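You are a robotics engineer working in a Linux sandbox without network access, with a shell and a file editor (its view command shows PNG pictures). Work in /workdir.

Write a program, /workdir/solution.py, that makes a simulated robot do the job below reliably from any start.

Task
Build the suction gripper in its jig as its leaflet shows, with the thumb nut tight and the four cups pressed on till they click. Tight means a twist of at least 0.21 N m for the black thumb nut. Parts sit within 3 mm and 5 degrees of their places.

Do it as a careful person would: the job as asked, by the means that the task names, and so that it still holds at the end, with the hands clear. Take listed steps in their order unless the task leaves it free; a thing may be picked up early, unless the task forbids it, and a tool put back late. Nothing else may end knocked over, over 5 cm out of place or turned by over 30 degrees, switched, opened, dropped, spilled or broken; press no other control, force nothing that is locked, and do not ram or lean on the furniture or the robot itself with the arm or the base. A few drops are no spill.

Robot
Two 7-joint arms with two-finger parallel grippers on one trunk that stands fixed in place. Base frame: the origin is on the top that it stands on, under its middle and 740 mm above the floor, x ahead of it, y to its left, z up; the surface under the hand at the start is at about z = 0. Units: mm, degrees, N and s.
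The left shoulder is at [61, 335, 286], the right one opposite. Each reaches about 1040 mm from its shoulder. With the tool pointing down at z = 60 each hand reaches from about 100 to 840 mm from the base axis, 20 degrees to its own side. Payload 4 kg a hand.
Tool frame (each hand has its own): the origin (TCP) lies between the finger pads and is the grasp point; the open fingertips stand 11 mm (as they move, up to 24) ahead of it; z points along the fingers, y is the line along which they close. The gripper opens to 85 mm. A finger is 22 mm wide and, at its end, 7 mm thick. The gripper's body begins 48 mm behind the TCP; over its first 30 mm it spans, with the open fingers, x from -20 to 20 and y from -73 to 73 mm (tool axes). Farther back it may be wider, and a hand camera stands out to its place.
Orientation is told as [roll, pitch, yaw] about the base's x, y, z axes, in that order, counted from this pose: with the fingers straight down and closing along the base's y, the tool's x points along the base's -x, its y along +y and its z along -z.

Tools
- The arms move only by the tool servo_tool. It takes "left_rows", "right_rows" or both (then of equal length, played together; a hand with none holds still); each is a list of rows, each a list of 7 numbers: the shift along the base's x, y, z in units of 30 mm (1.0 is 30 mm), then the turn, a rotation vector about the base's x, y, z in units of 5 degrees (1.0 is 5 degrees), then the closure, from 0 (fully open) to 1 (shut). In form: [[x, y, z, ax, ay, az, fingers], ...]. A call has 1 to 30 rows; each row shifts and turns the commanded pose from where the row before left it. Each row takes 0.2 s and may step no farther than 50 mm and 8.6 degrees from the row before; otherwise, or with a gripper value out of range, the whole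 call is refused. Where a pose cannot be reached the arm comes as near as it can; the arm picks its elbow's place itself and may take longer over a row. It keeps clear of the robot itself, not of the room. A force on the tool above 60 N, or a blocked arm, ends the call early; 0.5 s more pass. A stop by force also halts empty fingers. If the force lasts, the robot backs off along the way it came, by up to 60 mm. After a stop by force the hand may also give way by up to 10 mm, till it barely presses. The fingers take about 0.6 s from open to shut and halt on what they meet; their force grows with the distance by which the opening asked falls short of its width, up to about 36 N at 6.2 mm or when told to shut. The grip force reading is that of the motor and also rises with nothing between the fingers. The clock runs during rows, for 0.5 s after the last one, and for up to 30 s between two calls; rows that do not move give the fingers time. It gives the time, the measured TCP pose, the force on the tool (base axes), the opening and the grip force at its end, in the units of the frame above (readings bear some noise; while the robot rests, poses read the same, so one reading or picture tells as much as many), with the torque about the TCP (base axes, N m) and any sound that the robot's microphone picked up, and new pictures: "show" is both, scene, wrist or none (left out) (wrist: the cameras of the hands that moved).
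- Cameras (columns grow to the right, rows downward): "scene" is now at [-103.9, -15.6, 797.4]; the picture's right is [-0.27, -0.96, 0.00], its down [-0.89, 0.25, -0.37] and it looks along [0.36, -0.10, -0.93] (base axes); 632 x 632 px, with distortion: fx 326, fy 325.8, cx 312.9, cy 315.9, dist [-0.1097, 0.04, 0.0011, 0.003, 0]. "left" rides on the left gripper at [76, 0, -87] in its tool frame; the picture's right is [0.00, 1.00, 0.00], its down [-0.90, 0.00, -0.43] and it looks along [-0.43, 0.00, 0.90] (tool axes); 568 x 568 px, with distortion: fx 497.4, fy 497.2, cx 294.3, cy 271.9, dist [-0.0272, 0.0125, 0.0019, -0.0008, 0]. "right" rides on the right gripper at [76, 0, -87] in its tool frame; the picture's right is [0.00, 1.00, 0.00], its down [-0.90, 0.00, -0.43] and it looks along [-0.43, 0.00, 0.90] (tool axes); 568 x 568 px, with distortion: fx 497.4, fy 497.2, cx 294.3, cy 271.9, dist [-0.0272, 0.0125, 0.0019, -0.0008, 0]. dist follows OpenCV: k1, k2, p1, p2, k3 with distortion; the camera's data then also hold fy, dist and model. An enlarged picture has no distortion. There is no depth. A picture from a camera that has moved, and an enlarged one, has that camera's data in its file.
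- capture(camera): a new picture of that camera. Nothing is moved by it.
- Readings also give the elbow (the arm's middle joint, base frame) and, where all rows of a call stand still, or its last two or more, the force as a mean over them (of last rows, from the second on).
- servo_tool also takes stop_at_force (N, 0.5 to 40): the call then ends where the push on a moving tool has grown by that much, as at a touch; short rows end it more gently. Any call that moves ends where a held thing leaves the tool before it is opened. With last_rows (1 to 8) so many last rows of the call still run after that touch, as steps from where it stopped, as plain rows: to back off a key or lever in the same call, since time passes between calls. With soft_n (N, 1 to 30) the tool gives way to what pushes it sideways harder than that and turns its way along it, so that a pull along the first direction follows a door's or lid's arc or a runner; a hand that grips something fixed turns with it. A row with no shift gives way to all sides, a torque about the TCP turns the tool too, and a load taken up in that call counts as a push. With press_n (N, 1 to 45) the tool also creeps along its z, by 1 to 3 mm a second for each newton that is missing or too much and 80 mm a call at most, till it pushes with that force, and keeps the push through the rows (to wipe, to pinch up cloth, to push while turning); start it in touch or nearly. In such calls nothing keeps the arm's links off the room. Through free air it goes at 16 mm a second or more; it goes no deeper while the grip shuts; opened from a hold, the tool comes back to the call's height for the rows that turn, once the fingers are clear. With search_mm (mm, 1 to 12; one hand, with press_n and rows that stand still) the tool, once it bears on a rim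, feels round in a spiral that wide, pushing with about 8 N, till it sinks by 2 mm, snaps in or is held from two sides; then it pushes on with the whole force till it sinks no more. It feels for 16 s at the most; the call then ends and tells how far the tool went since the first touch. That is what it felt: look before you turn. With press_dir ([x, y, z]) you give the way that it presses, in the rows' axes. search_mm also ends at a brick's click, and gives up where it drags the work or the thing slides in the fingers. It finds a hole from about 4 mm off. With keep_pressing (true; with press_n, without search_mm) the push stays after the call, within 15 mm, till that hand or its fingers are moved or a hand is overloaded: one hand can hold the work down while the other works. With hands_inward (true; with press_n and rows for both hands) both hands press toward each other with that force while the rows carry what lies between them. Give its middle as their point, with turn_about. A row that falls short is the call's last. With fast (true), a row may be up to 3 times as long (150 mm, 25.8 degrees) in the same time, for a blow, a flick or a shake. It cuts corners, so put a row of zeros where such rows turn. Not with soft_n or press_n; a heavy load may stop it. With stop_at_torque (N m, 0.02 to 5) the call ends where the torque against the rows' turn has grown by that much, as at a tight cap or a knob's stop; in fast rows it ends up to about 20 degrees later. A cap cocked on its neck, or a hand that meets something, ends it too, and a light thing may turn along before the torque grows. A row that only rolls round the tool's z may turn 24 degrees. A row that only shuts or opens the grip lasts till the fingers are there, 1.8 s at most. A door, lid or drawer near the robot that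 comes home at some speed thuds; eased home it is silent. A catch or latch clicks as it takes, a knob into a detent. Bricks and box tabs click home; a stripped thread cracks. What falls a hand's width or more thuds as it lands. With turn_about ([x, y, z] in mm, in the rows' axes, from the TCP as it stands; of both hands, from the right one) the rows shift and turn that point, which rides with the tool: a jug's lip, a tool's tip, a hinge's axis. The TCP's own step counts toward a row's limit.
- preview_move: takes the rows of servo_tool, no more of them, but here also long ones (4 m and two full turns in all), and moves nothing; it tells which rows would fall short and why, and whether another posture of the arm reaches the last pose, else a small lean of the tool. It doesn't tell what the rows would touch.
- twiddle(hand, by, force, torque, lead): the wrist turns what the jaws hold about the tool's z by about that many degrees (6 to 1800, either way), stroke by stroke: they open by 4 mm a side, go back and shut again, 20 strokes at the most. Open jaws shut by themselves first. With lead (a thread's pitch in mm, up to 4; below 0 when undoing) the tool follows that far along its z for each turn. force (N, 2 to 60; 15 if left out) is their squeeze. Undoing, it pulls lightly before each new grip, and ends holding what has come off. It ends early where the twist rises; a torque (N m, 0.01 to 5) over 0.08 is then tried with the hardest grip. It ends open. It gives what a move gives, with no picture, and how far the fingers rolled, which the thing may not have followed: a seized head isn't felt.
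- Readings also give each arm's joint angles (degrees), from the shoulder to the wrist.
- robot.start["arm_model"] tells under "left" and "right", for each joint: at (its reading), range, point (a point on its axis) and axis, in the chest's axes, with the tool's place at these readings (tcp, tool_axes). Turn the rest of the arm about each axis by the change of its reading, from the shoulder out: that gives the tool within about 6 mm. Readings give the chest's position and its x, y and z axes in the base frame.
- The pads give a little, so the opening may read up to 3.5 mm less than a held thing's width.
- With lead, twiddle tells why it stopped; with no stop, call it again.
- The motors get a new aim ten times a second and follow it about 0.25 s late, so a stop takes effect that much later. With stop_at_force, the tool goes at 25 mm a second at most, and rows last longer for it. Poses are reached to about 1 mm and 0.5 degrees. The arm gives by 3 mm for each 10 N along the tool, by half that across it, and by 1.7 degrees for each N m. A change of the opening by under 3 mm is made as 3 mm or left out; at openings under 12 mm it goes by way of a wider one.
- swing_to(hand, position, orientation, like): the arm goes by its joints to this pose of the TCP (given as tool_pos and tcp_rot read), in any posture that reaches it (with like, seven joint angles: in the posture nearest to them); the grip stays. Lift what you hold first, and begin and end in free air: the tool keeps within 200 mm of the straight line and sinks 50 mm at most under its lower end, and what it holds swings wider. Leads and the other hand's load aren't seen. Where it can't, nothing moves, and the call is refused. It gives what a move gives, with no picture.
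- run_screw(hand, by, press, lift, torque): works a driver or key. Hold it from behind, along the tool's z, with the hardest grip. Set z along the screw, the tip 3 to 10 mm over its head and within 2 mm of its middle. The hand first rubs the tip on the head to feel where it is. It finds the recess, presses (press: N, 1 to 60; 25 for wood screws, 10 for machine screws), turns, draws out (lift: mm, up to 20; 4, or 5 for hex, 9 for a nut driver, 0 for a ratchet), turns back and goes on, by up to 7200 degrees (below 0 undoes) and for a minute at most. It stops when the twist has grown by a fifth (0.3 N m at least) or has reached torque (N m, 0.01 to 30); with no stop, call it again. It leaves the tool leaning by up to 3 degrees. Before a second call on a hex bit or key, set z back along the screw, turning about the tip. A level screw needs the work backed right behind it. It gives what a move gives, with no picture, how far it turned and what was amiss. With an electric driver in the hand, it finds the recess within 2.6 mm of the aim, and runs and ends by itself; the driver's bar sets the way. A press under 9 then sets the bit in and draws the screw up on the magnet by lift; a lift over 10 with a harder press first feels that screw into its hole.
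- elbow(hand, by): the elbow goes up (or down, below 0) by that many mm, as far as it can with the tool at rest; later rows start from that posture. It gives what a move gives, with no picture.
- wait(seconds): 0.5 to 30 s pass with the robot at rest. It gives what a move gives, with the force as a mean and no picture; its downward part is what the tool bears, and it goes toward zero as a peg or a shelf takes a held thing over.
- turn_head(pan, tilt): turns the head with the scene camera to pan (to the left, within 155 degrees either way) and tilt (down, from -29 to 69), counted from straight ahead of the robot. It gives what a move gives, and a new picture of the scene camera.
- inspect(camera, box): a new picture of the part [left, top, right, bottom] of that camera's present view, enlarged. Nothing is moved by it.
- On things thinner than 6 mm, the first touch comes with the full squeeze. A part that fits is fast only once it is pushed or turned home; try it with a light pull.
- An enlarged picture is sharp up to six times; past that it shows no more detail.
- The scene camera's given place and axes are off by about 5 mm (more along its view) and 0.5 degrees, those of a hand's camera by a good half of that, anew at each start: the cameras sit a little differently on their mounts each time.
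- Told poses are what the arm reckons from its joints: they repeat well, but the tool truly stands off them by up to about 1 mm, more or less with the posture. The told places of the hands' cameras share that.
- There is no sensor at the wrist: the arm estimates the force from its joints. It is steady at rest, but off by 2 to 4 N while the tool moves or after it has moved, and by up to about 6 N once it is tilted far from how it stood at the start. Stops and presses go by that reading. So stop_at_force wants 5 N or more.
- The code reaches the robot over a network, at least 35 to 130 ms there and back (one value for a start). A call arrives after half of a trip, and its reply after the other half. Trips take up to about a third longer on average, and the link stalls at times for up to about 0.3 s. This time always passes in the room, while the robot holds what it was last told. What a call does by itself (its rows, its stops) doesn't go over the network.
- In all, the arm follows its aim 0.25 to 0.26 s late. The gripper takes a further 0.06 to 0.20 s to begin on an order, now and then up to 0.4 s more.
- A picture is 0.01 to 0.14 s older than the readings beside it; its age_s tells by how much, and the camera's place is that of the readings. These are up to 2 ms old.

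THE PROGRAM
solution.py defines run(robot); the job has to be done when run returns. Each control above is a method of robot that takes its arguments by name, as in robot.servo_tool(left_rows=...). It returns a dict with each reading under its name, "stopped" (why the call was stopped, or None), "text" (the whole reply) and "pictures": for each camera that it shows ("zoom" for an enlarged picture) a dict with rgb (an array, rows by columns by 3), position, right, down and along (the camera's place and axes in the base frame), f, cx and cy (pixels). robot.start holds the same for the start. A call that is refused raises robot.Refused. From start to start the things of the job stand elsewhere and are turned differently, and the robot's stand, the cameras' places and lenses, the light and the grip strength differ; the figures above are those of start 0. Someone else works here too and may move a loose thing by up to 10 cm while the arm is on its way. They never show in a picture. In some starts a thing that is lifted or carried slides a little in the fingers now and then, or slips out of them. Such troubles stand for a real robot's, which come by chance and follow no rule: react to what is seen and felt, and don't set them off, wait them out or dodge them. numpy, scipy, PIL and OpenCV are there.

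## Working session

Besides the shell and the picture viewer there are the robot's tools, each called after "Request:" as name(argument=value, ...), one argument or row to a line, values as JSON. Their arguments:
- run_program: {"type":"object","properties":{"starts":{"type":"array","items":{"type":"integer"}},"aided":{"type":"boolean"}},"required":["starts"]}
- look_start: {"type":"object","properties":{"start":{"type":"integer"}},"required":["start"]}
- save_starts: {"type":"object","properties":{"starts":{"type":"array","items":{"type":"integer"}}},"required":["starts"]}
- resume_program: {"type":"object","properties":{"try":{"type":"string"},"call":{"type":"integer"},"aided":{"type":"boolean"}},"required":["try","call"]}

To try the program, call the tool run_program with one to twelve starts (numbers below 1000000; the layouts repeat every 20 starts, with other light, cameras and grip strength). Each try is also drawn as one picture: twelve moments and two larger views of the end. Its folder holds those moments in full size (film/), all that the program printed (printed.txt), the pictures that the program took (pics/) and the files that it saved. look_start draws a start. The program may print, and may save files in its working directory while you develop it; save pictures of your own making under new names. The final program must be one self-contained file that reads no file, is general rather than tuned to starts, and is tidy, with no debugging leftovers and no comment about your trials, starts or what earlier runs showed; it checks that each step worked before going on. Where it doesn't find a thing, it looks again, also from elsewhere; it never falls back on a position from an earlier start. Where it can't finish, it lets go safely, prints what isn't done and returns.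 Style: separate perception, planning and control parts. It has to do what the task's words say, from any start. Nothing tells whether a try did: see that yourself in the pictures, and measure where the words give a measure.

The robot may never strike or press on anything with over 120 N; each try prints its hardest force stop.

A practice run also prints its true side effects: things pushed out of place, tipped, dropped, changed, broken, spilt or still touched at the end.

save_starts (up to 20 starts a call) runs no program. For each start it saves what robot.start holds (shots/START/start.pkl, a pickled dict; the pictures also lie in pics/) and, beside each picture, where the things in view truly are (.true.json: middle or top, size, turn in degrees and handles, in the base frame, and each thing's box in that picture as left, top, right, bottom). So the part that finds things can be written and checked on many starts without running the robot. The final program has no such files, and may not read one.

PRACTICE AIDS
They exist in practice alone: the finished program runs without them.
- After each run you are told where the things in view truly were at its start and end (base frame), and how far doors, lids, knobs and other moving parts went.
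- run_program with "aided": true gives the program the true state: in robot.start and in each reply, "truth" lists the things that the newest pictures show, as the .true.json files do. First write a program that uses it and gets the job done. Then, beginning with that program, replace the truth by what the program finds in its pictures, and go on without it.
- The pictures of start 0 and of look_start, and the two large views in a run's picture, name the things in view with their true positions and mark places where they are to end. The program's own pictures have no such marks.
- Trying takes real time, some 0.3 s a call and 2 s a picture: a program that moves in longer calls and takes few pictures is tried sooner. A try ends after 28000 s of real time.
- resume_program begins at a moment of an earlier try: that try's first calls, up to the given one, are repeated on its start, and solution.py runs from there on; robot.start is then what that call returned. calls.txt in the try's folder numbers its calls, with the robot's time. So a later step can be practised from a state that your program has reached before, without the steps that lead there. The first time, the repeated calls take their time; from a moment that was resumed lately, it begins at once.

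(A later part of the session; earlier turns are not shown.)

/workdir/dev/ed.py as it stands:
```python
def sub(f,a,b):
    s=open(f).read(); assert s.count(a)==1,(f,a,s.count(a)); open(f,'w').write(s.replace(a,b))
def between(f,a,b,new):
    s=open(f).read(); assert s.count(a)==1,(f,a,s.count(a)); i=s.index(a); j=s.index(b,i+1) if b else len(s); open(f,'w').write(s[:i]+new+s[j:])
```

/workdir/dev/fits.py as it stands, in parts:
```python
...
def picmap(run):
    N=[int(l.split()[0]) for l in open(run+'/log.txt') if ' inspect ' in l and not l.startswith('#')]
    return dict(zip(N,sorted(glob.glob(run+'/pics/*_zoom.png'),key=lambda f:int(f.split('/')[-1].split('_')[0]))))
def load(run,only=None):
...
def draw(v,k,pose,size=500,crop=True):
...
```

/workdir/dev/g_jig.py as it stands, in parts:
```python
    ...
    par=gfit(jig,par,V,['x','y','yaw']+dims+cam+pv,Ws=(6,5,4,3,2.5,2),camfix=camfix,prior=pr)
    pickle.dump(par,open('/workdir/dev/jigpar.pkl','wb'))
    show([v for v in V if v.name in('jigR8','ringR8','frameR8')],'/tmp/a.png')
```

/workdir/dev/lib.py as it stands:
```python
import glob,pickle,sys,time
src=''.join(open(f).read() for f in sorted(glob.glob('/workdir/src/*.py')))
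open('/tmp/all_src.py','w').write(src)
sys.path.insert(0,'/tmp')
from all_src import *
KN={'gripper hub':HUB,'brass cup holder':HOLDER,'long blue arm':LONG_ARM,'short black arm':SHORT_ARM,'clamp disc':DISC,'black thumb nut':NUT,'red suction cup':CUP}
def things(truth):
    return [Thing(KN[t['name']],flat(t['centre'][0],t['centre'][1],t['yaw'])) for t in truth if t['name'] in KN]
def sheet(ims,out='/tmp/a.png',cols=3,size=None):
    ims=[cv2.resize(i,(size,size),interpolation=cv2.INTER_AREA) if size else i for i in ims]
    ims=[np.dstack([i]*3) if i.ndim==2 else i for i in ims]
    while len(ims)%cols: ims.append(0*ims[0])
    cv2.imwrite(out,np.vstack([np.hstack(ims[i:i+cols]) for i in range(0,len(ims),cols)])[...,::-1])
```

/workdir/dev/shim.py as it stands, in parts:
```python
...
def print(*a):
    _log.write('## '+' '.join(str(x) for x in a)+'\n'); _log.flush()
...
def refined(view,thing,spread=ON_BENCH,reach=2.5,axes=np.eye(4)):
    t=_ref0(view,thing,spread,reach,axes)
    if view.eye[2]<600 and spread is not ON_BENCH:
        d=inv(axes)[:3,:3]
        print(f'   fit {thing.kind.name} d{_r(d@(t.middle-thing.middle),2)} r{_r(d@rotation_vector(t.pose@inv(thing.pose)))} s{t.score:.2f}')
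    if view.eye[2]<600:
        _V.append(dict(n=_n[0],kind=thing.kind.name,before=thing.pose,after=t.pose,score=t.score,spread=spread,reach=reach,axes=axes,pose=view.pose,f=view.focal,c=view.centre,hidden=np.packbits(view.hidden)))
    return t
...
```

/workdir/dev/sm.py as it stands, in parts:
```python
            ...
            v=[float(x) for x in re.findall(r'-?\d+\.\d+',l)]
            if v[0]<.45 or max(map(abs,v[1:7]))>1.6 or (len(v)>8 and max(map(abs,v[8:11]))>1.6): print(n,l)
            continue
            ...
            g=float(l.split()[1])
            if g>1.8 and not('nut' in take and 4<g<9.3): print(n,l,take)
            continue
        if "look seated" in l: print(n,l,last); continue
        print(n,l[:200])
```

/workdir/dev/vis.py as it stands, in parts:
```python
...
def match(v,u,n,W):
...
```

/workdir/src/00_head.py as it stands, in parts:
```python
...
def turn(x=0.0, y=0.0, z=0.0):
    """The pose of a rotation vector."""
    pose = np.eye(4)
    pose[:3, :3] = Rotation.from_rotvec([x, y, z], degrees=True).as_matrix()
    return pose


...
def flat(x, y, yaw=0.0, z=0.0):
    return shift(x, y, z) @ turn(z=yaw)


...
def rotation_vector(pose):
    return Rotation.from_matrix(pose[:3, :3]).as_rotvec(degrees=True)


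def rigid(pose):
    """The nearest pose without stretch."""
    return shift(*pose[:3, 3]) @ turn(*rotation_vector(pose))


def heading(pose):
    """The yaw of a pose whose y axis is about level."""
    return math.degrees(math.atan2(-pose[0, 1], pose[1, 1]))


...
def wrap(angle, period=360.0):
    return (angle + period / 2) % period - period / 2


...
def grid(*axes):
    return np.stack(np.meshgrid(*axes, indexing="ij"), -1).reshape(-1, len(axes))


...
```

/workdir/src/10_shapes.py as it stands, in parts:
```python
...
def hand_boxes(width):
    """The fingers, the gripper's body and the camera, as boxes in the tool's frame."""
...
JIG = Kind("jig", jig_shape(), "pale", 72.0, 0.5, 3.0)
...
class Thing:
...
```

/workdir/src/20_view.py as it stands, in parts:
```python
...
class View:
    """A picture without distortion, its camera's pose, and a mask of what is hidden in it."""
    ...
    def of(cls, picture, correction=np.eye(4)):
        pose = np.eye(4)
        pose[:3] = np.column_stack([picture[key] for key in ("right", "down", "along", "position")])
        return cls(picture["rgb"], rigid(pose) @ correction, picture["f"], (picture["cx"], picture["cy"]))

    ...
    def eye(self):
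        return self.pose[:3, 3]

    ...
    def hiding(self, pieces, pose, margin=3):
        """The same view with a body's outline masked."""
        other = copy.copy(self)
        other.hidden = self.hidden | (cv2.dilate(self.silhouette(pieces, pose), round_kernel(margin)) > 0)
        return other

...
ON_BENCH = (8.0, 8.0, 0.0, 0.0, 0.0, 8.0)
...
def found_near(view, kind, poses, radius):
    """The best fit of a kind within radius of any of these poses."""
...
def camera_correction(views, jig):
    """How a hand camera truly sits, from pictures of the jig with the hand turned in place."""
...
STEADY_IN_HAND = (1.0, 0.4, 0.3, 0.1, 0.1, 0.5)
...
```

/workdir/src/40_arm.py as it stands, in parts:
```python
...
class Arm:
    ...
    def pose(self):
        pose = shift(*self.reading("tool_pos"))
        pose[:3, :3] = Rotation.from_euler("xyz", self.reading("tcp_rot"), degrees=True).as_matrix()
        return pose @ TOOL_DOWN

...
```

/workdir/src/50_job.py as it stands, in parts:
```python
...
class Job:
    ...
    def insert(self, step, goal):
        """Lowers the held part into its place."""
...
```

Request:
run_program(
  starts=[4,5,6,7,8,9,10,11],
  aided=true,
)

```text
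start 4: the program ran to its end; ended at 749 s after 287 calls; force stops 0; side effects: none; picture: runs/018_start4/film.png
truly, at the start (base frame, mm): gripper hub middle [481.0, 130.0, 31.0], turned -57.0 degrees; brass cup holder middle [291.0, -274.0, 23.0], turned -133.0 degrees; brass cup holder middle [301.0, -342.0, 23.0], turned -113.0 degrees; brass cup holder middle [336.0, -231.0, 23.0], turned 74.0 degrees; brass cup holder middle [454.0, -249.0, 23.0], turned -92.0 degrees; long blue arm middle [273.0, 154.0, 7.0], turned -78.0 degrees; short black arm middle [389.0, 185.0, 7.0], turned 98.0 degrees; clamp disc middle [487.0, -153.0, 5.0], turned -24.0 degrees; black thumb nut middle [116.0, -253.0, 7.0], turned 153.0 degrees; red suction cup middle [201.0, 149.0, 15.0], turned 108.0 degrees; red suction cup middle [158.0, -20.0, 15.0], turned 174.0 degrees; red suction cup middle [485.0, 0.0, 15.0], turned 78.0 degrees; red suction cup middle [225.0, -231.0, 15.0], turned 71.0 degrees; gripper leaflet middle [634.0, -50.0, 133.0], turned -90.0 degrees; black top cover middle [405.0, -420.0, 9.0], turned 180.0 degrees; green light insert middle [305.0, -440.0, 16.0], turned 180.0 degrees
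truly, at the end (base frame, mm): gripper hub middle [320.0, -50.0, 41.0], turned -90.0 degrees; brass cup holder middle [320.0, 16.0, 33.0], turned -111.0 degrees; brass cup holder middle [370.0, -50.0, 33.0], turned -84.0 degrees; brass cup holder middle [320.0, -116.0, 33.0], turned 76.0 degrees; long blue arm middle [320.0, -50.0, 39.0], turned -90.0 degrees; short black arm middle [320.0, -50.0, 39.0], turned 0.0 degrees; clamp disc middle [321.0, -50.0, 50.0], turned 7.0 degrees; black thumb nut middle [320.0, -50.0, 62.0], turned 135.0 degrees; red suction cup middle [320.0, -116.0, 62.0], turned 109.0 degrees; red suction cup middle [320.0, 16.0, 62.0], turned 175.0 degrees; red suction cup middle [370.0, -50.0, 62.0], turned 122.0 degrees; red suction cup middle [270.0, -50.0, 62.0], turned 131.0 degrees; orange lens middle [395.0, -520.0, 26.0], turned 180.0 degrees; black terminal base middle [285.0, -530.0, 21.0], turned 180.0 degrees; red light insert middle [445.0, -610.0, 16.0], turned 180.0 degrees; green light insert middle [305.0, -440.0, 16.0], turned 180.0 degrees

start 5: the program ran to its end; ended at 717 s after 293 calls; force stops 0; side effects: none; picture: runs/018_start5/film.png
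truly, at the start (base frame, mm): gripper hub middle [179.0, 22.0, 31.0], turned -46.0 degrees; brass cup holder middle [291.0, -145.0, 23.0], turned 87.0 degrees; brass cup holder middle [473.0, -110.0, 23.0], turned 54.0 degrees; brass cup holder middle [426.0, -60.0, 23.0], turned -133.0 degrees; brass cup holder middle [490.0, -170.0, 23.0], turned -5.0 degrees; long blue arm middle [375.0, 327.0, 7.0], turned 0.0 degrees; short black arm middle [370.0, 217.0, 7.0], turned 4.0 degrees; clamp disc middle [131.0, 151.0, 5.0], turned -175.0 degrees; black thumb nut middle [403.0, -178.0, 7.0], turned -78.0 degrees; red suction cup middle [303.0, -231.0, 15.0], turned 146.0 degrees; red suction cup middle [483.0, 13.0, 15.0], turned -157.0 degrees; red suction cup middle [120.0, -141.0, 15.0], turned -112.0 degrees; red suction cup middle [186.0, -104.0, 15.0], turned 70.0 degrees; gripper leaflet middle [634.0, 50.0, 133.0], turned -90.0 degrees; black top cover middle [405.0, -320.0, 9.0], turned 180.0 degrees; orange lens middle [395.0, -420.0, 26.0], turned 180.0 degrees
truly, at the end (base frame, mm): gripper hub middle [320.0, 49.0, 41.0], turned -90.0 degrees; brass cup holder middle [320.0, 116.0, 33.0], turned 102.0 degrees; brass cup holder middle [320.0, -17.0, 33.0], turned -119.0 degrees; brass cup holder middle [370.0, 50.0, 33.0], turned 93.0 degrees; long blue arm middle [320.0, 49.0, 39.0], turned -89.0 degrees; short black arm middle [319.0, 50.0, 39.0], turned 1.0 degrees; clamp disc middle [321.0, 50.0, 50.0], turned 162.0 degrees; black thumb nut middle [320.0, 49.0, 62.0], turned -81.0 degrees; red suction cup middle [270.0, 50.0, 62.0], turned -168.0 degrees; red suction cup middle [370.0, 50.0, 62.0], turned -112.0 degrees; red suction cup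 middle [320.0, 116.0, 62.0], turned -97.0 degrees; red suction cup middle [320.0, -17.0, 62.0], turned 70.0 degrees; red light insert middle [445.0, -510.0, 16.0], turned 180.0 degrees; orange lens middle [395.0, -420.0, 26.0], turned 180.0 degrees; black terminal base middle [285.0, -430.0, 21.0], turned 180.0 degrees; stack light leaflet middle [633.0, -570.0, 133.0], turned -90.0 degrees

start 6: the program ran to its end; ended at 125 s after 54 calls; force stops 0; side effects: none; picture: runs/018_start6/film.png
truly, at the start (base frame, mm): gripper hub middle [91.0, 56.0, 31.0], turned -174.0 degrees; brass cup holder middle [300.0, -354.0, 23.0], turned -113.0 degrees; brass cup holder middle [149.0, -116.0, 23.0], turned 19.0 degrees; brass cup holder middle [351.0, -377.0, 23.0], turned 177.0 degrees; brass cup holder middle [346.0, -269.0, 23.0], turned 175.0 degrees; long blue arm middle [171.0, 205.0, 7.0], turned -43.0 degrees; short black arm middle [433.0, -114.0, 7.0], turned -83.0 degrees; clamp disc middle [472.0, 138.0, 5.0], turned -36.0 degrees; black thumb nut middle [391.0, -233.0, 7.0], turned -23.0 degrees; red suction cup middle [336.0, 253.0, 15.0], turned 180.0 degrees; red suction cup middle [200.0, 31.0, 15.0], turned -122.0 degrees; red suction cup middle [125.0, -237.0, 15.0], turned 49.0 degrees; red suction cup middle [187.0, -57.0, 15.0], turned -18.0 degrees; black top cover middle [405.0, -420.0, 9.0], turned 180.0 degrees; gripper leaflet middle [634.0, -50.0, 133.0], turned -90.0 degrees; green light insert middle [305.0, -440.0, 16.0], turned 180.0 degrees
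truly, at the end (base frame, mm): gripper hub middle [64.0, 62.0, 21.0], turned 166.0 degrees; brass cup holder middle [300.0, -354.0, 23.0], turned -113.0 degrees; brass cup holder middle [149.0, -116.0, 23.0], turned 19.0 degrees; brass cup holder middle [351.0, -377.0, 23.0], turned 177.0 degrees; brass cup holder middle [346.0, -269.0, 23.0], turned 175.0 degrees; long blue arm middle [171.0, 205.0, 7.0], turned -43.0 degrees; short black arm middle [433.0, -114.0, 7.0], turned -83.0 degrees; clamp disc middle [472.0, 138.0, 5.0], turned -36.0 degrees; black thumb nut middle [391.0, -233.0, 7.0], turned -23.0 degrees; red suction cup middle [336.0, 253.0, 15.0], turned 180.0 degrees; red suction cup middle [200.0, 31.0, 15.0], turned -122.0 degrees; red suction cup middle [125.0, -237.0, 15.0], turned 49.0 degrees; red suction cup middle [187.0, -57.0, 15.0], turned -18.0 degrees; orange lens middle [395.0, -520.0, 26.0], turned 180.0 degrees; black terminal base middle [285.0, -530.0, 21.0], turned 180.0 degrees; red light insert middle [445.0, -610.0, 16.0], turned 180.0 degrees

start 7: the program ran to its end; ended at 952 s after 364 calls; force stops 0; side effects: none; picture: runs/018_start7/film.png
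truly, at the start (base frame, mm): gripper hub middle [173.0, 248.0, 31.0], turned 71.0 degrees; brass cup holder middle [430.0, 40.0, 23.0], turned 179.0 degrees; brass cup holder middle [304.0, -205.0, 23.0], turned 55.0 degrees; brass cup holder middle [189.0, -264.0, 23.0], turned -61.0 degrees; brass cup holder middle [494.0, -174.0, 23.0], turned 173.0 degrees; long blue arm middle [318.0, 216.0, 7.0], turned -19.0 degrees; short black arm middle [453.0, 179.0, 7.0], turned -108.0 degrees; clamp disc middle [207.0, 116.0, 5.0], turned 15.0 degrees; black thumb nut middle [168.0, -35.0, 7.0], turned -64.0 degrees; red suction cup middle [515.0, -123.0, 15.0], turned -151.0 degrees; red suction cup middle [465.0, -236.0, 15.0], turned 17.0 degrees; red suction cup middle [88.0, 48.0, 15.0], turned 125.0 degrees; red suction cup middle [408.0, -123.0, 15.0], turned -171.0 degrees; gripper leaflet middle [626.0, 164.0, 133.0], turned -91.0 degrees; black top cover middle [405.0, -320.0, 9.0], turned 180.0 degrees; green light insert middle [305.0, -340.0, 16.0], turned 180.0 degrees
truly, at the end (base frame, mm): gripper hub middle [320.0, 50.0, 41.0], turned 90.0 degrees; brass cup holder middle [320.0, -16.0, 33.0], turned 159.0 degrees; brass cup holder middle [370.0, 50.0, 33.0], turned -14.0 degrees; brass cup holder middle [270.0, 50.0, 33.0], turned -142.0 degrees; long blue arm middle [320.0, 50.0, 39.0], turned 90.0 degrees; short black arm middle [320.0, 50.0, 39.0], turned -179.0 degrees; clamp disc middle [319.0, 50.0, 50.0], turned 2.0 degrees; black thumb nut middle [320.0, 50.0, 62.0], turned -104.0 degrees; red suction cup middle [515.0, -123.0, 15.0], turned -151.0 degrees; red suction cup middle [465.0, -236.0, 15.0], turned 17.0 degrees; red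 suction cup middle [320.0, 116.0, 62.0], turned 172.0 degrees; red suction cup middle [300.0, 292.0, 15.0], turned -98.0 degrees; red light insert middle [445.0, -510.0, 16.0], turned 180.0 degrees; orange lens middle [395.0, -420.0, 26.0], turned 180.0 degrees; black terminal base middle [285.0, -430.0, 21.0], turned 180.0 degrees; stack light leaflet middle [633.0, -570.0, 133.0], turned -90.0 degrees

start 8: the program ran to its end; ended at 741 s after 296 calls; force stops 0; side effects: none; picture: runs/018_start8/film.png
truly, at the start (base frame, mm): gripper hub middle [388.0, -182.0, 31.0], turned 0.0 degrees; brass cup holder middle [240.0, -197.0, 23.0], turned -53.0 degrees; brass cup holder middle [293.0, -259.0, 23.0], turned 153.0 degrees; brass cup holder middle [172.0, -35.0, 23.0], turned -76.0 degrees; brass cup holder middle [226.0, -248.0, 23.0], turned 115.0 degrees; long blue arm middle [323.0, 175.0, 7.0], turned -134.0 degrees; short black arm middle [182.0, 124.0, 7.0], turned -65.0 degrees; clamp disc middle [442.0, -35.0, 5.0], turned 16.0 degrees; black thumb nut middle [463.0, -293.0, 7.0], turned 102.0 degrees; red suction cup middle [259.0, -342.0, 15.0], turned -116.0 degrees; red suction cup middle [329.0, 73.0, 15.0], turned 117.0 degrees; red suction cup middle [157.0, -145.0, 15.0], turned 92.0 degrees; red suction cup middle [57.0, -191.0, 15.0], turned -64.0 degrees; gripper leaflet middle [584.0, -50.0, 133.0], turned -90.0 degrees; orange lens middle [345.0, -520.0, 26.0], turned -180.0 degrees; black top cover middle [355.0, -420.0, 9.0], turned -180.0 degrees
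truly, at the end (base frame, mm): gripper hub middle [270.0, -50.0, 41.0], turned 90.0 degrees; brass cup holder middle [320.0, -50.0, 33.0], turned -161.0 degrees; brass cup holder middle [270.0, 16.0, 33.0], turned -78.0 degrees; brass cup holder middle [270.0, -116.0, 33.0], turned 124.0 degrees; long blue arm middle [270.0, -50.0, 39.0], turned 90.0 degrees; short black arm middle [270.0, -50.0, 39.0], turned 180.0 degrees; clamp disc middle [270.0, -50.0, 50.0], turned 30.0 degrees; black thumb nut middle [270.0, -50.0, 62.0], turned 119.0 degrees; red suction cup middle [320.0, -50.0, 62.0], turned -71.0 degrees; red suction cup middle [220.0, -50.0, 62.0], turned 42.0 degrees; red suction cup middle [270.0, 16.0, 62.0], turned 122.0 degrees; red suction cup middle [270.0, -116.0, 62.0], turned -5.0 degrees; orange lens middle [345.0, -520.0, 26.0], turned -180.0 degrees; red light insert middle [395.0, -610.0, 16.0], turned -180.0 degrees; black terminal base middle [235.0, -530.0, 21.0], turned -180.0 degrees; green light insert middle [255.0, -440.0, 16.0], turned -180.0 degrees

start 9: the program ran to its end; ended at 657 s after 272 calls; force stops 0; side effects: none; picture: runs/018_start9/film.png
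truly, at the start (base frame, mm): gripper hub middle [410.0, 86.0, 31.0], turned 159.0 degrees; brass cup holder middle [124.0, 85.0, 23.0], turned -173.0 degrees; brass cup holder middle [410.0, -24.0, 23.0], turned 150.0 degrees; brass cup holder middle [130.0, 22.0, 23.0], turned 54.0 degrees; brass cup holder middle [164.0, 93.0, 23.0], turned -59.0 degrees; long blue arm middle [278.0, 210.0, 7.0], turned -87.0 degrees; short black arm middle [343.0, 239.0, 7.0], turned 79.0 degrees; clamp disc middle [207.0, 209.0, 5.0], turned 7.0 degrees; black thumb nut middle [259.0, -157.0, 7.0], turned -80.0 degrees; red suction cup middle [418.0, -148.0, 15.0], turned 144.0 degrees; red suction cup middle [146.0, -126.0, 15.0], turned -61.0 degrees; red suction cup middle [136.0, -66.0, 15.0], turned -139.0 degrees; red suction cup middle [339.0, -243.0, 15.0], turned 85.0 degrees; gripper leaflet middle [562.0, 51.0, 133.0], turned -89.0 degrees; black top cover middle [355.0, -370.0, 9.0], turned -180.0 degrees; orange lens middle [345.0, -470.0, 26.0], turned -180.0 degrees
truly, at the end (base frame, mm): gripper hub middle [270.0, 0.0, 41.0], turned 90.0 degrees; brass cup holder middle [270.0, -66.0, 33.0], turned 160.0 degrees; brass cup holder middle [320.0, 0.0, 33.0], turned 142.0 degrees; long blue arm middle [270.0, 0.0, 39.0], turned -90.0 degrees; short black arm middle [270.0, 0.0, 39.0], turned 0.0 degrees; clamp disc middle [270.0, 0.0, 50.0], turned -9.0 degrees; black thumb nut middle [270.0, 0.0, 62.0], turned -95.0 degrees; red suction cup middle [320.0, 0.0, 62.0], turned -171.0 degrees; red suction cup middle [270.0, -66.0, 62.0], turned -61.0 degrees; red suction cup middle [270.0, 66.0, 62.0], turned -140.0 degrees; red suction cup middle [220.0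, 0.0, 62.0], turned 131.0 degrees; orange lens middle [345.0, -470.0, 26.0], turned -180.0 degrees; red light insert middle [395.0, -560.0, 16.0], turned -180.0 degrees; black terminal base middle [235.0, -480.0, 21.0], turned -180.0 degrees; stack light leaflet middle [584.0, -620.0, 133.0], turned -90.0 degrees; green light insert middle [255.0, -390.0, 16.0], turned -180.0 degrees

start 10: the program ran to its end; ended at 334 s after 176 calls; force stops 0; side effects: none; picture: runs/018_start10/film.png
truly, at the start (base frame, mm): gripper hub middle [384.0, 212.0, 31.0], turned -152.0 degrees; brass cup holder middle [386.0, 128.0, 23.0], turned -161.0 degrees; brass cup holder middle [346.0, -344.0, 23.0], turned -96.0 degrees; brass cup holder middle [362.0, -215.0, 23.0], turned 37.0 degrees; brass cup holder middle [287.0, -197.0, 23.0], turned 93.0 degrees; long blue arm middle [144.0, -4.0, 7.0], turned -31.0 degrees; short black arm middle [468.0, -9.0, 7.0], turned -70.0 degrees; clamp disc middle [270.0, 181.0, 5.0], turned 8.0 degrees; black thumb nut middle [321.0, -151.0, 7.0], turned 88.0 degrees; red suction cup middle [110.0, 200.0, 15.0], turned -124.0 degrees; red suction cup middle [228.0, -235.0, 15.0], turned 37.0 degrees; red suction cup middle [447.0, -151.0, 15.0], turned 134.0 degrees; red suction cup middle [379.0, -148.0, 15.0], turned -162.0 degrees; gripper leaflet middle [622.0, -16.0, 133.0], turned -91.0 degrees; black top cover middle [405.0, -370.0, 9.0], turned 180.0 degrees; green light insert middle [305.0, -390.0, 16.0], turned 180.0 degrees
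truly, at the end (base frame, mm): gripper hub middle [320.0, 0.0, 41.0], turned -90.0 degrees; brass cup holder middle [270.0, 0.0, 33.0], turned 169.0 degrees; brass cup holder middle [345.0, -413.0, 10.0], turned -120.0 degrees; brass cup holder middle [320.0, -66.0, 33.0], turned 67.0 degrees; brass cup holder middle [320.0, 66.0, 33.0], turned 109.0 degrees; long blue arm middle [144.0, -4.0, 7.0], turned -31.0 degrees; short black arm middle [468.0, -9.0, 7.0], turned -70.0 degrees; clamp disc middle [270.0, 181.0, 5.0], turned 8.0 degrees; black thumb nut middle [321.0, -151.0, 7.0], turned 88.0 degrees; red suction cup middle [110.0, 200.0, 15.0], turned -124.0 degrees; red suction cup middle [228.0, -235.0, 15.0], turned 37.0 degrees; red suction cup middle [447.0, -151.0, 15.0], turned 134.0 degrees; red suction cup middle [379.0, -148.0, 15.0], turned -162.0 degrees; orange lens middle [395.0, -470.0, 26.0], turned 180.0 degrees; black terminal base middle [285.0, -480.0, 21.0], turned 180.0 degrees; red light insert middle [445.0, -560.0, 16.0], turned 180.0 degrees

start 11: the program ran to its end; ended at 764 s after 313 calls; force stops 0; side effects: none; picture: runs/018_start11/film.png
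truly, at the start (base frame, mm): gripper hub middle [367.0, 196.0, 31.0], turned 25.0 degrees; brass cup holder middle [259.0, -262.0, 23.0], turned -175.0 degrees; brass cup holder middle [320.0, -242.0, 23.0], turned -146.0 degrees; brass cup holder middle [445.0, -304.0, 23.0], turned 44.0 degrees; brass cup holder middle [477.0, -235.0, 23.0], turned -173.0 degrees; long blue arm middle [142.0, 9.0, 7.0], turned 180.0 degrees; short black arm middle [393.0, 85.0, 7.0], turned 26.0 degrees; clamp disc middle [249.0, 67.0, 5.0], turned -89.0 degrees; black thumb nut middle [416.0, -245.0, 7.0], turned -108.0 degrees; red suction cup middle [95.0, -105.0, 15.0], turned -70.0 degrees; red suction cup middle [430.0, -152.0, 15.0], turned 3.0 degrees; red suction cup middle [232.0, -351.0, 15.0], turned -168.0 degrees; red suction cup middle [494.0, -386.0, 15.0], turned 105.0 degrees; gripper leaflet middle [634.0, -100.0, 133.0], turned -90.0 degrees; black top cover middle [405.0, -470.0, 9.0], turned 180.0 degrees; orange lens middle [395.0, -570.0, 26.0], turned 180.0 degrees
truly, at the end (base frame, mm): gripper hub middle [321.0, -101.0, 42.0], turned 89.0 degrees; brass cup holder middle [333.0, -35.0, 29.0], turned -124.0 degrees; brass cup holder middle [320.0, -166.0, 33.0], turned -148.0 degrees; brass cup holder middle [270.0, -100.0, 33.0], turned 78.0 degrees; brass cup holder middle [370.0, -100.0, 33.0], turned -143.0 degrees; long blue arm middle [321.0, -101.0, 41.0], turned 88.0 degrees; short black arm middle [321.0, -100.0, 41.0], turned 0.0 degrees; clamp disc middle [322.0, -101.0, 52.0], turned -120.0 degrees; black thumb nut middle [321.0, -101.0, 64.0], turned -104.0 degrees; red suction cup middle [378.0, 141.0, 15.0], turned -70.0 degrees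; red suction cup middle [430.0, -152.0, 15.0], turned 3.0 degrees; red suction cup middle [232.0, -351.0, 15.0], turned -168.0 degrees; red suction cup middle [494.0, -386.0, 15.0], turned 105.0 degrees; orange lens middle [395.0, -570.0, 26.0], turned 180.0 degrees; black terminal base middle [285.0, -580.0, 21.0], turned 180.0 degrees; green light insert middle [305.0, -490.0, 16.0], turned 180.0 degrees
```

```bash
cd /workdir && sed -i 's/if .MISSING. in l or .-s. in sys.argv: print(n,l\[:420\])/if "-s" in sys.argv: print(n,l[:420])\n            elif "MISSING" in l: print(n,"MISSING")/; s/if g>1.8 and not/if g>1.8 and not(4<g<6 and "holder" in take) and not/' dev/sm.py && python3 - <<'EOF'
import sys; sys.path.insert(0,'/workdir/dev')
from ed import *
sub('/workdir/dev/sm.py',"        if \"look seated\" in l","        if l.startswith('SEARCH') and float(l.split(',')[-1][:-1])<1.0: continue\n        if \"look seated\" in l")
sub('/workdir/dev/sm.py',"max(map(abs,v[8:11]))>1.6","max(map(abs,v[8:11]))>2.1")
EOF
python3 dev/sm.py 018 | cut -c1-220
```

```text
===== 018_start4
103 TAKE cup holder [304.0,-345.0,23.0] right 180 10
150 GAP 6.5 short black arm [389.0,189.0,7.0] right 180.0 0
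177 TAKE thumb nut [116.0,-256.0,7.0] left 225 20
189 HELD thumb nut s0.79 moved[-2.3,0.5,3.0] [0.0,1.1,-0.1] tilt 1.3 TRUE d[1.9,0.3,-3.0] tilt 0
191 HELD thumb nut s0.79 moved[0.1,0.2,0.0] [0.0,0.0,-0.0] tilt 0.3 TRUE d[2.1,-0.2,-3.0] tilt 1
193 GAP 13.6 thumb nut [116.0,-256.0,7.0] left 225 20
194 SEARCH GAP [-2.4,-3.0,4.7]
216 GAP 5.3 suction cup [157.0,-19.0,15.0] left 105 0
236 HELD suction cup s0.40 moved[-0.7,0.9,-0.0] [0.0,0.0,0.0] tilt 0.1 TRUE d[0.7,-1.2,-0.6] tilt 1
260 GAP 5.6 suction cup [225.0,-233.0,15.0] left 105 0
287 cpu 24
===== 018_start5
54 HELD cup holder s0.72 moved[-1.0,-0.1,-0.1] [-0.0,0.0,0.0] tilt 0.1 TRUE d[2.2,0.4,-0.4] tilt 0
72 HELD cup holder s0.78 moved[-0.7,-0.6,-0.1] [-0.0,0.0,-0.0] tilt 0.2 TRUE d[2.5,0.3,-0.3] tilt 0
148 GAP 6.5 short black arm [369.0,217.0,7.0] left 180.0 0
161 clamp disc: the clamp disc isn't where it was
198 HELD thumb nut s0.68 moved[-2.0,-0.2,1.6] [-0.0,2.6,0.0] tilt 2.7 TRUE d[2.2,0.1,-1.9] tilt 0
202 GAP 13.0 thumb nut [403.0,-177.0,7.0] right 210 0
203 SEARCH GAP [-0.6,-1.0,5.7]
265 GAP 5.6 suction cup [304.0,-231.0,15.0] left 120 0
284 GAP 5.4 suction cup [482.0,13.0,15.0] left 120 0
293 cpu 26
===== 018_start6
26 TAKE hub [91.0,57.0,30.0] right 180 10
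34 STOP stopped in row 8 (right hand): the held thing left the tool; the commanded pose is now the | []
34 hub: the right arm stopped: stopped in row 8 (right hand): the held thing left the tool; the commanded pose is now the measured one
36 LANDED {('er hub',64,62,21,'tilt',90)} tool [91.0,57.0,123.0] jig [319.0,-50.0]
44 MISSING
44 hub: no hub is in sight and in reach
51 MISSING
51 hub: no hub is in sight and in reach
51 giving up on the hub; not done: hub,cup holder,cup holder,cup holder,cup holder,long blue arm,short black arm,clamp disc,thumb nut,suction cup,suction cup,suction cup,suction cup
54 cpu 23
===== 018_start7
42 the hub doesn't look seated ('hub', [-0.72, 0.29, -3.33], [-0.0, -1.2, -0.0], 0.78)
58 HELD cup holder s0.72 moved[0.1,0.4,-0.0] [0.0,0.0,0.0] tilt 0.1 TRUE d[2.8,-1.2,-0.2] tilt 0
60 HELD cup holder s0.74 moved[-0.0,0.1,-0.0] [0.0,0.0,0.0] tilt 0.1 TRUE d[2.9,-1.1,-0.2] tilt 0
78 HELD cup holder s0.74 moved[-0.6,0.5,-0.0] [0.0,0.0,-0.0] tilt 0.0 TRUE d[3.1,-1.3,0.1] tilt 0
96 HELD cup holder s0.74 moved[-0.7,0.3,-0.1] [0.0,0.0,0.0] tilt 0.3 TRUE d[4.1,-0.5,-0.7] tilt 0
113 HELD cup holder s0.74 moved[-0.4,0.4,-0.0] [0.0,0.0,0.0] tilt 0.2 TRUE d[3.4,-0.9,-0.4] tilt 0
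137 GAP 38.1 long blue arm [317.0,218.0,7.0] right 0.0 0
155 GAP 5.7 short black arm [453.0,181.0,7.0] right 180.0 0
188 HELD thumb nut s0.78 moved[-2.1,-0.7,2.3] [-0.0,2.7,0.0] tilt 2.6 TRUE d[1.2,0.9,-2.6] tilt 0
190 HELD thumb nut s0.78 moved[0.1,0.1,0.1] [0.0,0.0,-0.0] tilt 0.2 TRUE d[1.2,0.2,-2.2] tilt 3
192 GAP 13.3 thumb nut [169.0,-35.0,7.0] right 255 0
193 SEARCH GAP [2.7,-1.7,4.4]
201 the thumb nut doesn't look seated ('thumb nut', [1.24, -0.64, -1.16], [0.1, 0.2, -0.0], 0.32)
202 TIGHT route 4.2
215 GAP 9.3 suction cup [88.0,48.0,15.0] right 210 0
216 SEARCH GAP [0.5,1.6,8.5]
220 HELD suction cup s0.44 moved[0.1,0.1,0.0] [0.0,-0.0,0.0] tilt 0.3 TRUE d[0.1,0.7,-0.8] tilt 4
222 GAP 8.7 suction cup [88.0,48.0,15.0] right 210 0
227 the suction cup doesn't look seated ('suction cup', [2.94, -0.34, 0.18], [0.5, 1.5, 0.0], 0.45)
241 GAP 9.1 suction cup [410.0,-121.0,15.0] right 210 0
242 SEARCH GAP [1.1,1.2,8.9]
248 GAP 9.3 suction cup [410.0,-121.0,15.0] right 210 0
249 SEARCH GAP [0.8,1.4,8.8]
255 GAP 9.1 suction cup [410.0,-121.0,15.0] right 210 0
256 SEARCH GAP [1.0,1.6,8.6]
257 suction cup: the suction cup doesn't go into its place
265 LANDED {('on cup',515,-123,15,'tilt',0),('on cup',320,116,62,'tilt',0),('on cup',465,-236,15,'tilt',0),('on cup',301,291,15,'tilt',0)} tool [301.0,293.0,119.0] jig [316.0,51.0]
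288 GAP 8.7 suction cup [299.0,293.0,15.0] right 255 0
289 SEARCH GAP [1.4,0.7,8.5]
295 GAP 8.8 suction cup [299.0,293.0,15.0] right 255 0
296 SEARCH GAP [1.0,1.1,8.4]
302 GAP 8.8 suction cup [299.0,293.0,15.0] right 255 0
303 SEARCH GAP [0.9,0.8,8.5]
304 suction cup: the suction cup doesn't go into its place
312 LANDED {('on cup',301,292,15,'tilt',0),('on cup',515,-123,15,'tilt',0),('on cup',320,116,62,'tilt',0),('on cup',465,-236,15,'tilt',0)} tool [300.0,294.0,119.0] jig [316.0,52.0]
335 GAP 8.7 suction cup [299.0,295.0,15.0] right 270 0
336 SEARCH GAP [1.5,1.1,8.1]
342 GAP 8.4 suction cup [299.0,295.0,15.0] right 270 0
343 SEARCH GAP [0.8,1.8,8.0]
349 GAP 7.9 suction cup [299.0,295.0,15.0] right 270 0
350 SEARCH GAP [1.1,1.4,7.5]
351 suction cup: the suction cup doesn't go into its place
351 giving up on the suction cup; not done: suction cup,suction cup,suction cup
359 LANDED {('on cup',300,292,15,'tilt',0),('on cup',515,-123,15,'tilt',0),('on cup',320,116,62,'tilt',0),('on cup',465,-236,15,'tilt',0)} tool [300.0,294.0,120.0] jig [316.0,52.0]
364 cpu 30
===== 018_start8
40 GAP 6.3 hub [385.0,-181.0,30.0] right 180 0
44 the hub doesn't look seated ('hub', [-0.37, -0.83, -3.32], [0.4, -0.1, 0.3], 0.81)
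113 HELD cup holder s0.73 moved[-0.1,-0.3,-0.0] [-0.0,0.0,0.0] tilt 0.2 TRUE d[2.2,0.4,0.5] tilt 0
146 short black arm: the short black arm isn't where it was
201 HELD thumb nut s0.72 moved[-1.6,0.3,1.3] [0.0,2.4,-0.0] tilt 2.4 TRUE d[2.0,0.2,-2.1] tilt 1
229 HELD suction cup s0.45 moved[-0.5,0.3,-0.1] [0.0,0.0,-0.0] tilt 0.1 TRUE d[2.5,-0.4,-1.2] tilt 0
231 GAP 5.8 suction cup [157.0,-144.0,15.0] left 60 0
248 HELD suction cup s0.44 moved[-1.5,0.4,-0.2] [0.0,0.0,0.0] tilt 0.1 TRUE d[2.4,-0.8,-1.1] tilt 1
250 GAP 5.4 suction cup [57.0,-189.0,15.0] left 15 0
269 GAP 4.2 suction cup [329.0,72.0,15.0] left 90 0
296 cpu 26
===== 018_start9
181 HELD thumb nut s0.71 moved[-0.8,-0.2,1.4] [-0.0,3.3,0.0] tilt 3.6 TRUE d[2.7,0.1,-1.5] tilt 1
185 GAP 13.6 thumb nut [261.0,-158.0,7.0] left 105 0
186 SEARCH GAP [-0.1,1.5,5.7]
206 HELD suction cup s0.58 moved[-1.0,-0.3,-0.2] [-0.0,0.0,-0.0] tilt 0.1 TRUE d[2.2,0.7,-0.2] tilt 1
224 HELD suction cup s0.54 moved[-0.9,-0.5,-0.1] [-0.0,0.0,0.0] tilt 0.0 TRUE d[2.4,0.1,-0.9] tilt 1
226 GAP 5.9 suction cup [146.0,-127.0,15.0] left 105 0
243 HELD suction cup s0.54 moved[-0.9,-0.5,-0.1] [-0.0,0.0,-0.0] tilt 0.2 TRUE d[2.2,1.4,-0.4] tilt 1
263 GAP 4.7 suction cup [421.0,-147.0,15.0] left 120 0
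272 cpu 29
===== 018_start10
77 STOP stopped in row 8 (right hand): the held thing left the tool; the commanded pose is now the | []
77 cup holder: the right arm stopped: stopped in row 8 (right hand): the held thing left the tool; the commanded pose is now the measured one
79 LANDED {('holder',386,128,23,'tilt',0),('holder',362,-215,23,'tilt',0),('holder',320,66,33,'tilt',0),('holder',343,-354,23,'tilt',0)} tool [344.0,-344.0,124.0] jig [319.0,0.0]
97 STOP stopped in row 8 (right hand): the held thing left the tool; the commanded pose is now the | []
97 cup holder: the right arm stopped: stopped in row 8 (right hand): the held thing left the tool; the commanded pose is now the measured one
99 LANDED {('holder',386,128,23,'tilt',0),('holder',362,-215,23,'tilt',0),('holder',320,66,33,'tilt',0),('holder',349,-409,10,'tilt',90)} tool [341.0,-353.0,124.0] jig [319.0,0.0]
136 HELD cup holder s0.83 moved[-0.9,-0.5,-0.0] [-0.0,0.0,-0.0] tilt 0.2 TRUE d[2.2,0.6,-0.2] tilt 0
145 cup holder: the cup holder isn't where it was
156 cup holder: the cup holder isn't where it was
171 cup holder: the fingers didn't get the cup holder
171 giving up on the cup holder; not done: cup holder,long blue arm,short black arm,clamp disc,thumb nut,suction cup,suction cup,suction cup,suction cup
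176 cpu 26
===== 018_start11
114 HELD cup holder s0.76 moved[-0.5,0.1,-0.0] [-0.0,0.0,0.0] tilt 0.0 TRUE d[2.4,-0.4,-0.6] tilt 0
124 long blue arm: the long blue arm isn't where it was
132 TAKE long blue arm [98.0,-44.0,7.0] right 0.0 -10
132 TIGHT route 7.9
143 HELD long blue arm s0.80 moved[-2.6,0.4,9.3] [0.0,-13.4,-0.3] tilt 13.4 TRUE d[-0.4,-0.7,2.3] tilt 15
145 HELD long blue arm s0.83 moved[0.2,-0.1,0.1] [0.0,0.0,0.0] tilt 0.2 TRUE d[-0.2,-0.9,2.4] tilt 2
164 GAP 6.1 short black arm [393.0,86.0,7.0] right 180.0 0
197 HELD thumb nut s0.70 moved[-2.4,0.2,1.8] [0.0,2.4,-0.0] tilt 2.4 TRUE d[2.8,0.1,-2.3] tilt 1
199 HELD thumb nut s0.71 moved[0.0,0.1,0.0] [0.0,0.0,-0.0] tilt 0.1 TRUE d[3.2,-0.2,-2.4] tilt 3
201 GAP 12.5 thumb nut [416.0,-246.0,7.0] right 195 0
202 SEARCH GAP [-1.5,-1.5,4.8]
228 GAP 3.1 suction cup [93.0,-103.0,15.0] left 90 0
229 GAP 2.7 suction cup [93.0,-103.0,15.0] left 90 0
231 suction cup: the suction cup doesn't click
239 LANDED {('on cup',430,-152,15,'tilt',0),('on cup',380,141,15,'tilt',0),('holder',333,-35,29,'tilt',73),('on cup',232,-351,15,'tilt',0),('on cup',494,-386,15,'tilt',0)} tool [380.0,140.0,120.0] jig [32
262 GAP 2.8 suction cup [380.0,143.0,15.0] left 150 0
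263 GAP 2.4 suction cup [380.0,143.0,15.0] left 150 0
265 suction cup: the suction cup doesn't click
274 LANDED {('on cup',430,-152,15,'tilt',0),('on cup',232,-351,15,'tilt',0),('on cup',379,140,15,'tilt',0),('holder',333,-35,29,'tilt',75),('on cup',494,-386,15,'tilt',0)} tool [380.0,140.0,120.0] jig [32
297 GAP 3.0 suction cup [380.0,143.0,15.0] left 165 0
298 GAP 2.4 suction cup [380.0,143.0,15.0] left 165 0
300 suction cup: the suction cup doesn't click
300 giving up on the suction cup; not done: suction cup,suction cup,suction cup,suction cup
308 LANDED {('on cup',378,141,15,'tilt',0),('on cup',430,-152,15,'tilt',0),('on cup',232,-351,15,'tilt',0),('holder',333,-35,29,'tilt',75),('on cup',494,-386,15,'tilt',0)} tool [380.0,139.0,120.0] jig [32
313 cpu 30
```

```bash
cd /workdir/dev && cat > t_cal.py <<'EOF'
from fits import *
import json,re
np.set_printoptions(suppress=True,precision=2,linewidth=200)
def calviews(run):
    """raw calibration views per arm"""
    M=picmap(run); L={int(l.split()[0]):l for l in open(run+'/log.txt') if re.match(r' *\d+ t',l)}
    out={}
    for h in('left','right'):
        ns=[n for n in sorted(M) if L[n].rstrip().endswith(h)][:3]; V=[]
        for n in ns:
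            j=json.load(open(M[n][:-4]+'.json')); j=j.get('camera',j) if isinstance(j.get('camera'),dict) else j
            j['rgb']=np.array(Image.open(M[n]).convert('RGB')); v=View.of(j)
            tool=v.pose@inv(CAM); V.append(v.hiding([grid(*b.T) for b in hand_boxes(85)[3:]],tool))
        out[h]=V
    return out
CAM=np.eye(4); CAM[:3]=np.column_stack([(0,1,0),(-.90,0,-.43),(-.43,0,.90),(76,0,-87)]); CAM=rigid(CAM)
JT={0:(320,-100),1:(320,-50),2:(320,-50),3:(320,-50),4:(320,-50),5:(320,50),6:(320,-50),7:(320,50),8:(270,-50),9:(270,0),10:(320,0),11:(320,-100)}
if __name__=='__main__':
  A=[]
  for run in sorted(glob.glob('/workdir/runs/018*')):
    s=int(run.split('start')[-1])
    for h,V in calviews(run).items():
        J=Thing(JIG,flat(*JT[s],90)); rough=found_near(V[1],JIG,[J.pose@turn(z=y) for y in(-2,0,2)],25)
        c,sup=camera_correction(V,rough); six=np.r_[c[:3,3],rotation_vector(c)]; A.append(six)
        F=[refined(View(v.rgb,v.pose@c,v.focal,v.centre),rough,reach=6.) for v in V]
        print(s,h,six,round(sup,2),np.array([np.r_[f.pose[:2,3]-JT[s],wrap(heading(f.pose),90)] for f in F]).ravel())
  print(np.mean(A,0),np.std(A,0))
EOF
cat ../runs/018_start7/pics/$(ls ../runs/018_start7/pics | grep zoom.json | head -3 | tail -1) | head -c 600; echo; python3 t_cal.py
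```

```text
{"position": [249.3, 33.2, 276.2], "right": [-0.1372, 0.9906, 0.0044], "down": [0.893, 0.1218, 0.4334], "along": [0.4288, 0.0634, -0.9012], "f": 490.2, "cx": 293.7, "cy": 273.0, "age_s": 0.098}
10 left [ 0.72  0.94  1.93  0.23 -0.08 -0.1 ] 0.87 [-1.01  0.53  0.17 -1.16  0.33  0.17 -1.21  0.62  0.18]
10 right [ 0.51 -0.2   6.29  0.16 -0.08 -0.06] 0.88 [-0.7   0.64  0.16 -0.73  0.6   0.18 -0.68  0.58  0.18]
11 left [-1.07  1.31 -0.65  0.21 -0.18 -0.06] 0.85 [-0.02  0.88 -0.06 -0.17  0.86 -0.12 -0.11  1.11 -0.02]
11 right [-1.48 -1.84 -5.    0.24 -0.08  0.  ] 0.84 [-0.05  0.36 -0.06 -0.03  0.27 -0.06  0.01  0.34 -0.08]
4 left [ 0.27  0.88 -1.8   0.08  0.07  0.03] 0.88 [ 0.42  0.5  -0.09  0.2   0.52 -0.09  0.32  0.8  -0.06]
4 right [-0.26 -1.82  0.08  0.17 -0.03 -0.  ] 0.77 [ 0.7   1.3  -0.2   0.66  0.37 -0.17  0.96  0.61 -0.22]
5 left [ 2.09  4.13 -1.45 -0.    0.17  0.03] 0.87 [ 0.07 -0.32  0.03  0.05 -0.29 -0.04  0.08 -0.27  0.04]
5 right [ 1.79 -0.66  2.57  0.25  0.15  0.04] 0.82 [-0.29  0.04 -0.14 -0.23  0.01 -0.1  -0.24  0.1  -0.13]
6 left [-0.59  3.16  1.12  0.   -0.1  -0.01] 0.88 [-1.35  0.9  -0.15 -1.23  0.74 -0.19 -1.39  0.69 -0.11]
6 right [ 0.92 -0.76 -1.55  0.11 -0.14 -0.08] 0.82 [-0.62  0.18 -0.26 -0.73  0.21 -0.23 -0.7   0.07 -0.26]
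7 left [-0.98  0.02 -1.5  -0.11 -0.17 -0.01] 0.83 [-0.5   0.92  0.31 -0.77  0.65  0.31 -0.85  1.18  0.38]
7 right [ 2.    0.88 -1.51  0.26 -0.02 -0.05] 0.86 [ 0.6   1.16 -0.01  0.73  1.19  0.07  0.65  1.32  0.04]
8 left [-1.48 -1.81  7.28  0.32 -0.04  0.03] 0.8 [-0.44  0.28  0.16 -0.64  0.55  0.12 -0.38  0.69  0.16]
8 right [0.92 1.44 1.96 0.17 0.06 0.05] 0.83 [-0.13  0.21 -0.06 -0.38  0.41 -0.04 -0.34  0.05 -0.1 ]
9 left [ 2.11  3.77  1.93 -0.12  0.01 -0.03] 0.88 [-0.35  1.1  -0.16 -0.22  0.95 -0.18 -0.39  0.89 -0.12]
9 right [0.5  0.72 3.33 0.2  0.01 0.03] 0.87 [ 0.58  0.77 -0.43  0.79  0.97 -0.41  0.59  1.1  -0.44]
[ 0.37  0.63  0.81  0.14 -0.03 -0.01] [1.21 1.81 3.06 0.13 0.1  0.05]
```

```bash
cd /workdir/dev && cat > t_bias.py <<'EOF'
from t_cal import *
import collections
def start_truth(s):
    T={}
    for f in glob.glob(f'/workdir/shots/{s%20}/pics/*.true.json'):
        for x in json.load(open(f))['things']: T[x['name'],tuple(x['centre'])]=x
    return things(T.values())
if __name__=='__main__':
  E=collections.defaultdict(list)
  for run in sorted(glob.glob('/workdir/runs/018*')):
    s=int(run.split('start')[-1]); T=start_truth(s); F=pickle.load(open(run+'/fits.pkl','rb')); js=''
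    for f in F:
        tool=f['pose']@inv(CAM); R=tool[:3,:3].T
        if f['kind']=='jig':
            if f['spread'][0]<2:
                d=f['after'][:3,3]-(*JT[s],0); E['jig hover'].append(R@d); js+=f" {np.round(d,1)}{f['score']:.1f}"
        elif f['spread']==ON_BENCH and f['score']>.5:
            c=[t for t in T if t.kind.name==f['kind'] and norm((t.pose-f['after'])[:2,3])<6]
            if c: E[f['kind']+(' hi' if tool[2,3]>95 else ' lo')].append(R@(f['after']-c[0].pose)[:3,3])
    if s in(7,8): print(s,js)
  for k in sorted(E): print(k,len(E[k]),np.mean(E[k],0),np.std(E[k],0))
EOF
python3 t_bias.py
```

```text
7  [0.1 1.4 0.4]0.8 [-1.5 -0.   0.4]0.5 [-1.5 -0.   0.4]0.6 [-2.4  0.6  0.5]0.6 [-2.   0.7  0.7]0.4 [-1.8 -0.2  0.6]0.3 [-1.8  0.1  0.6]0.2 [-2.1  0.2  0.6]0.0 [-2.5 -0.1  0.7]0.0 [-3.4  0.6  0.7]0.1 [-4.2  0.4  0.7]0.2 [-4.5  0.7  0.7]0.1 [-4.4  0.8  0.7]0.1 [-4.4  0.8  0.7]0.1 [-4.1  0.9  0.7]0.0 [-4.5  1.1  0.7]0.1 [-4.2  1.3  0.7]0.0 [-4.3  1.4  0.7]0.0 [-4.3  1.4  0.7]0.0 [-4.   1.6  0.7]0.0 [-4.3  1.8  0.6]0.1 [-4.1  1.7  0.6]0.0 [-4.1  1.9  0.6]0.1 [-4.   2.1  0.6]0.0 [-3.9  2.2  0.6]0.0 [-4.5  2.2  0.6]0.1 [-4.1  2.1  0.6]0.0 [-4.2  2.2  0.6]0.0 [-4.1  2.2  0.6]0.0
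8  [-0.2 -0.1  0.4]0.6 [-0.4  0.2  0.4]0.5 [-0.9  0.8  0.5]0.5 [-0.8  0.8  0.6]0.4 [-0.7  0.4  0.7]0.3 [-0.5  0.8  0.7]0.2 [-0.3  0.7  0.7]0.1 [-0.4  0.4  0.8]0.1 [ 0.1 -0.3  0.6]0.3 [ 0.1 -0.   0.5]0.3 [-0.   0.6  0.6]0.1 [-0.5  0.8  0.6]0.3 [-0.4  0.9  0.6]0.3 [-0.5  0.4  0.7]0.3
clamp disc hi 6 [ 0.48 -0.27  0.  ] [0.43 0.79 0.  ]
clamp disc lo 5 [ 0.06 -0.11 -0.  ] [0.54 0.82 0.  ]
cup holder hi 28 [-0.84 -0.01 -0.  ] [0.86 0.59 0.  ]
cup holder lo 28 [-1.24  0.07  0.  ] [0.87 0.58 0.03]
hub hi 8 [-0.64 -0.17  0.03] [0.44 0.92 0.09]
hub lo 8 [-0.93 -0.1   0.05] [0.55 0.88 0.13]
jig hover 103 [-0.17 -0.83 -0.56] [0.77 1.84 0.12]
long blue arm hi 6 [-0.12  0.23  0.  ] [0.46 1.22 0.  ]
long blue arm lo 5 [-0.28  0.1  -0.  ] [0.24 1.3  0.  ]
short black arm hi 6 [0.19 0.45 0.  ] [0.6  0.33 0.  ]
short black arm lo 5 [-0.02  0.34 -0.  ] [0.53 0.56 0.  ]
suction cup hi 19 [-0.58 -0.12  0.  ] [0.77 0.71 0.01]
suction cup lo 19 [-0.86 -0.07 -0.  ] [0.71 0.65 0.  ]
thumb nut hi 6 [ 0.18 -0.16 -0.01] [0.4  0.32 0.03]
thumb nut lo 6 [-0.21 -0.06  0.02] [0.6  0.28 0.03]
```

```bash
cd /workdir/dev && cat > t_ov.py <<'EOF'
from t_bias import *
ims=[]
for run,kind,sel in (('018_start5','cup holder','lo'),('018_start8','hub','ver'),('018_start9','suction cup','lo'),('018_start5','thumb nut','hand'),('018_start9','thumb nut','hand'),('018_start5','thumb nut','lo')):
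    def ok(f):
        if f['kind']!=kind: return False
        z=(f['pose']@inv(CAM))[2,3]
        return {'lo':f['spread']==ON_BENCH and z<95,'hand':f['spread']==STEADY_IN_HAND,'ver':f['spread'][2]==3}[sel]
    f=load('/workdir/runs/'+run,ok)[0]; ims.append(draw(f['view'],f['K'],f['after'],520))
sheet(ims,cols=3)
EOF
rm -f /tmp/a.png; python3 t_ov.py
```

```text
(no output)
```

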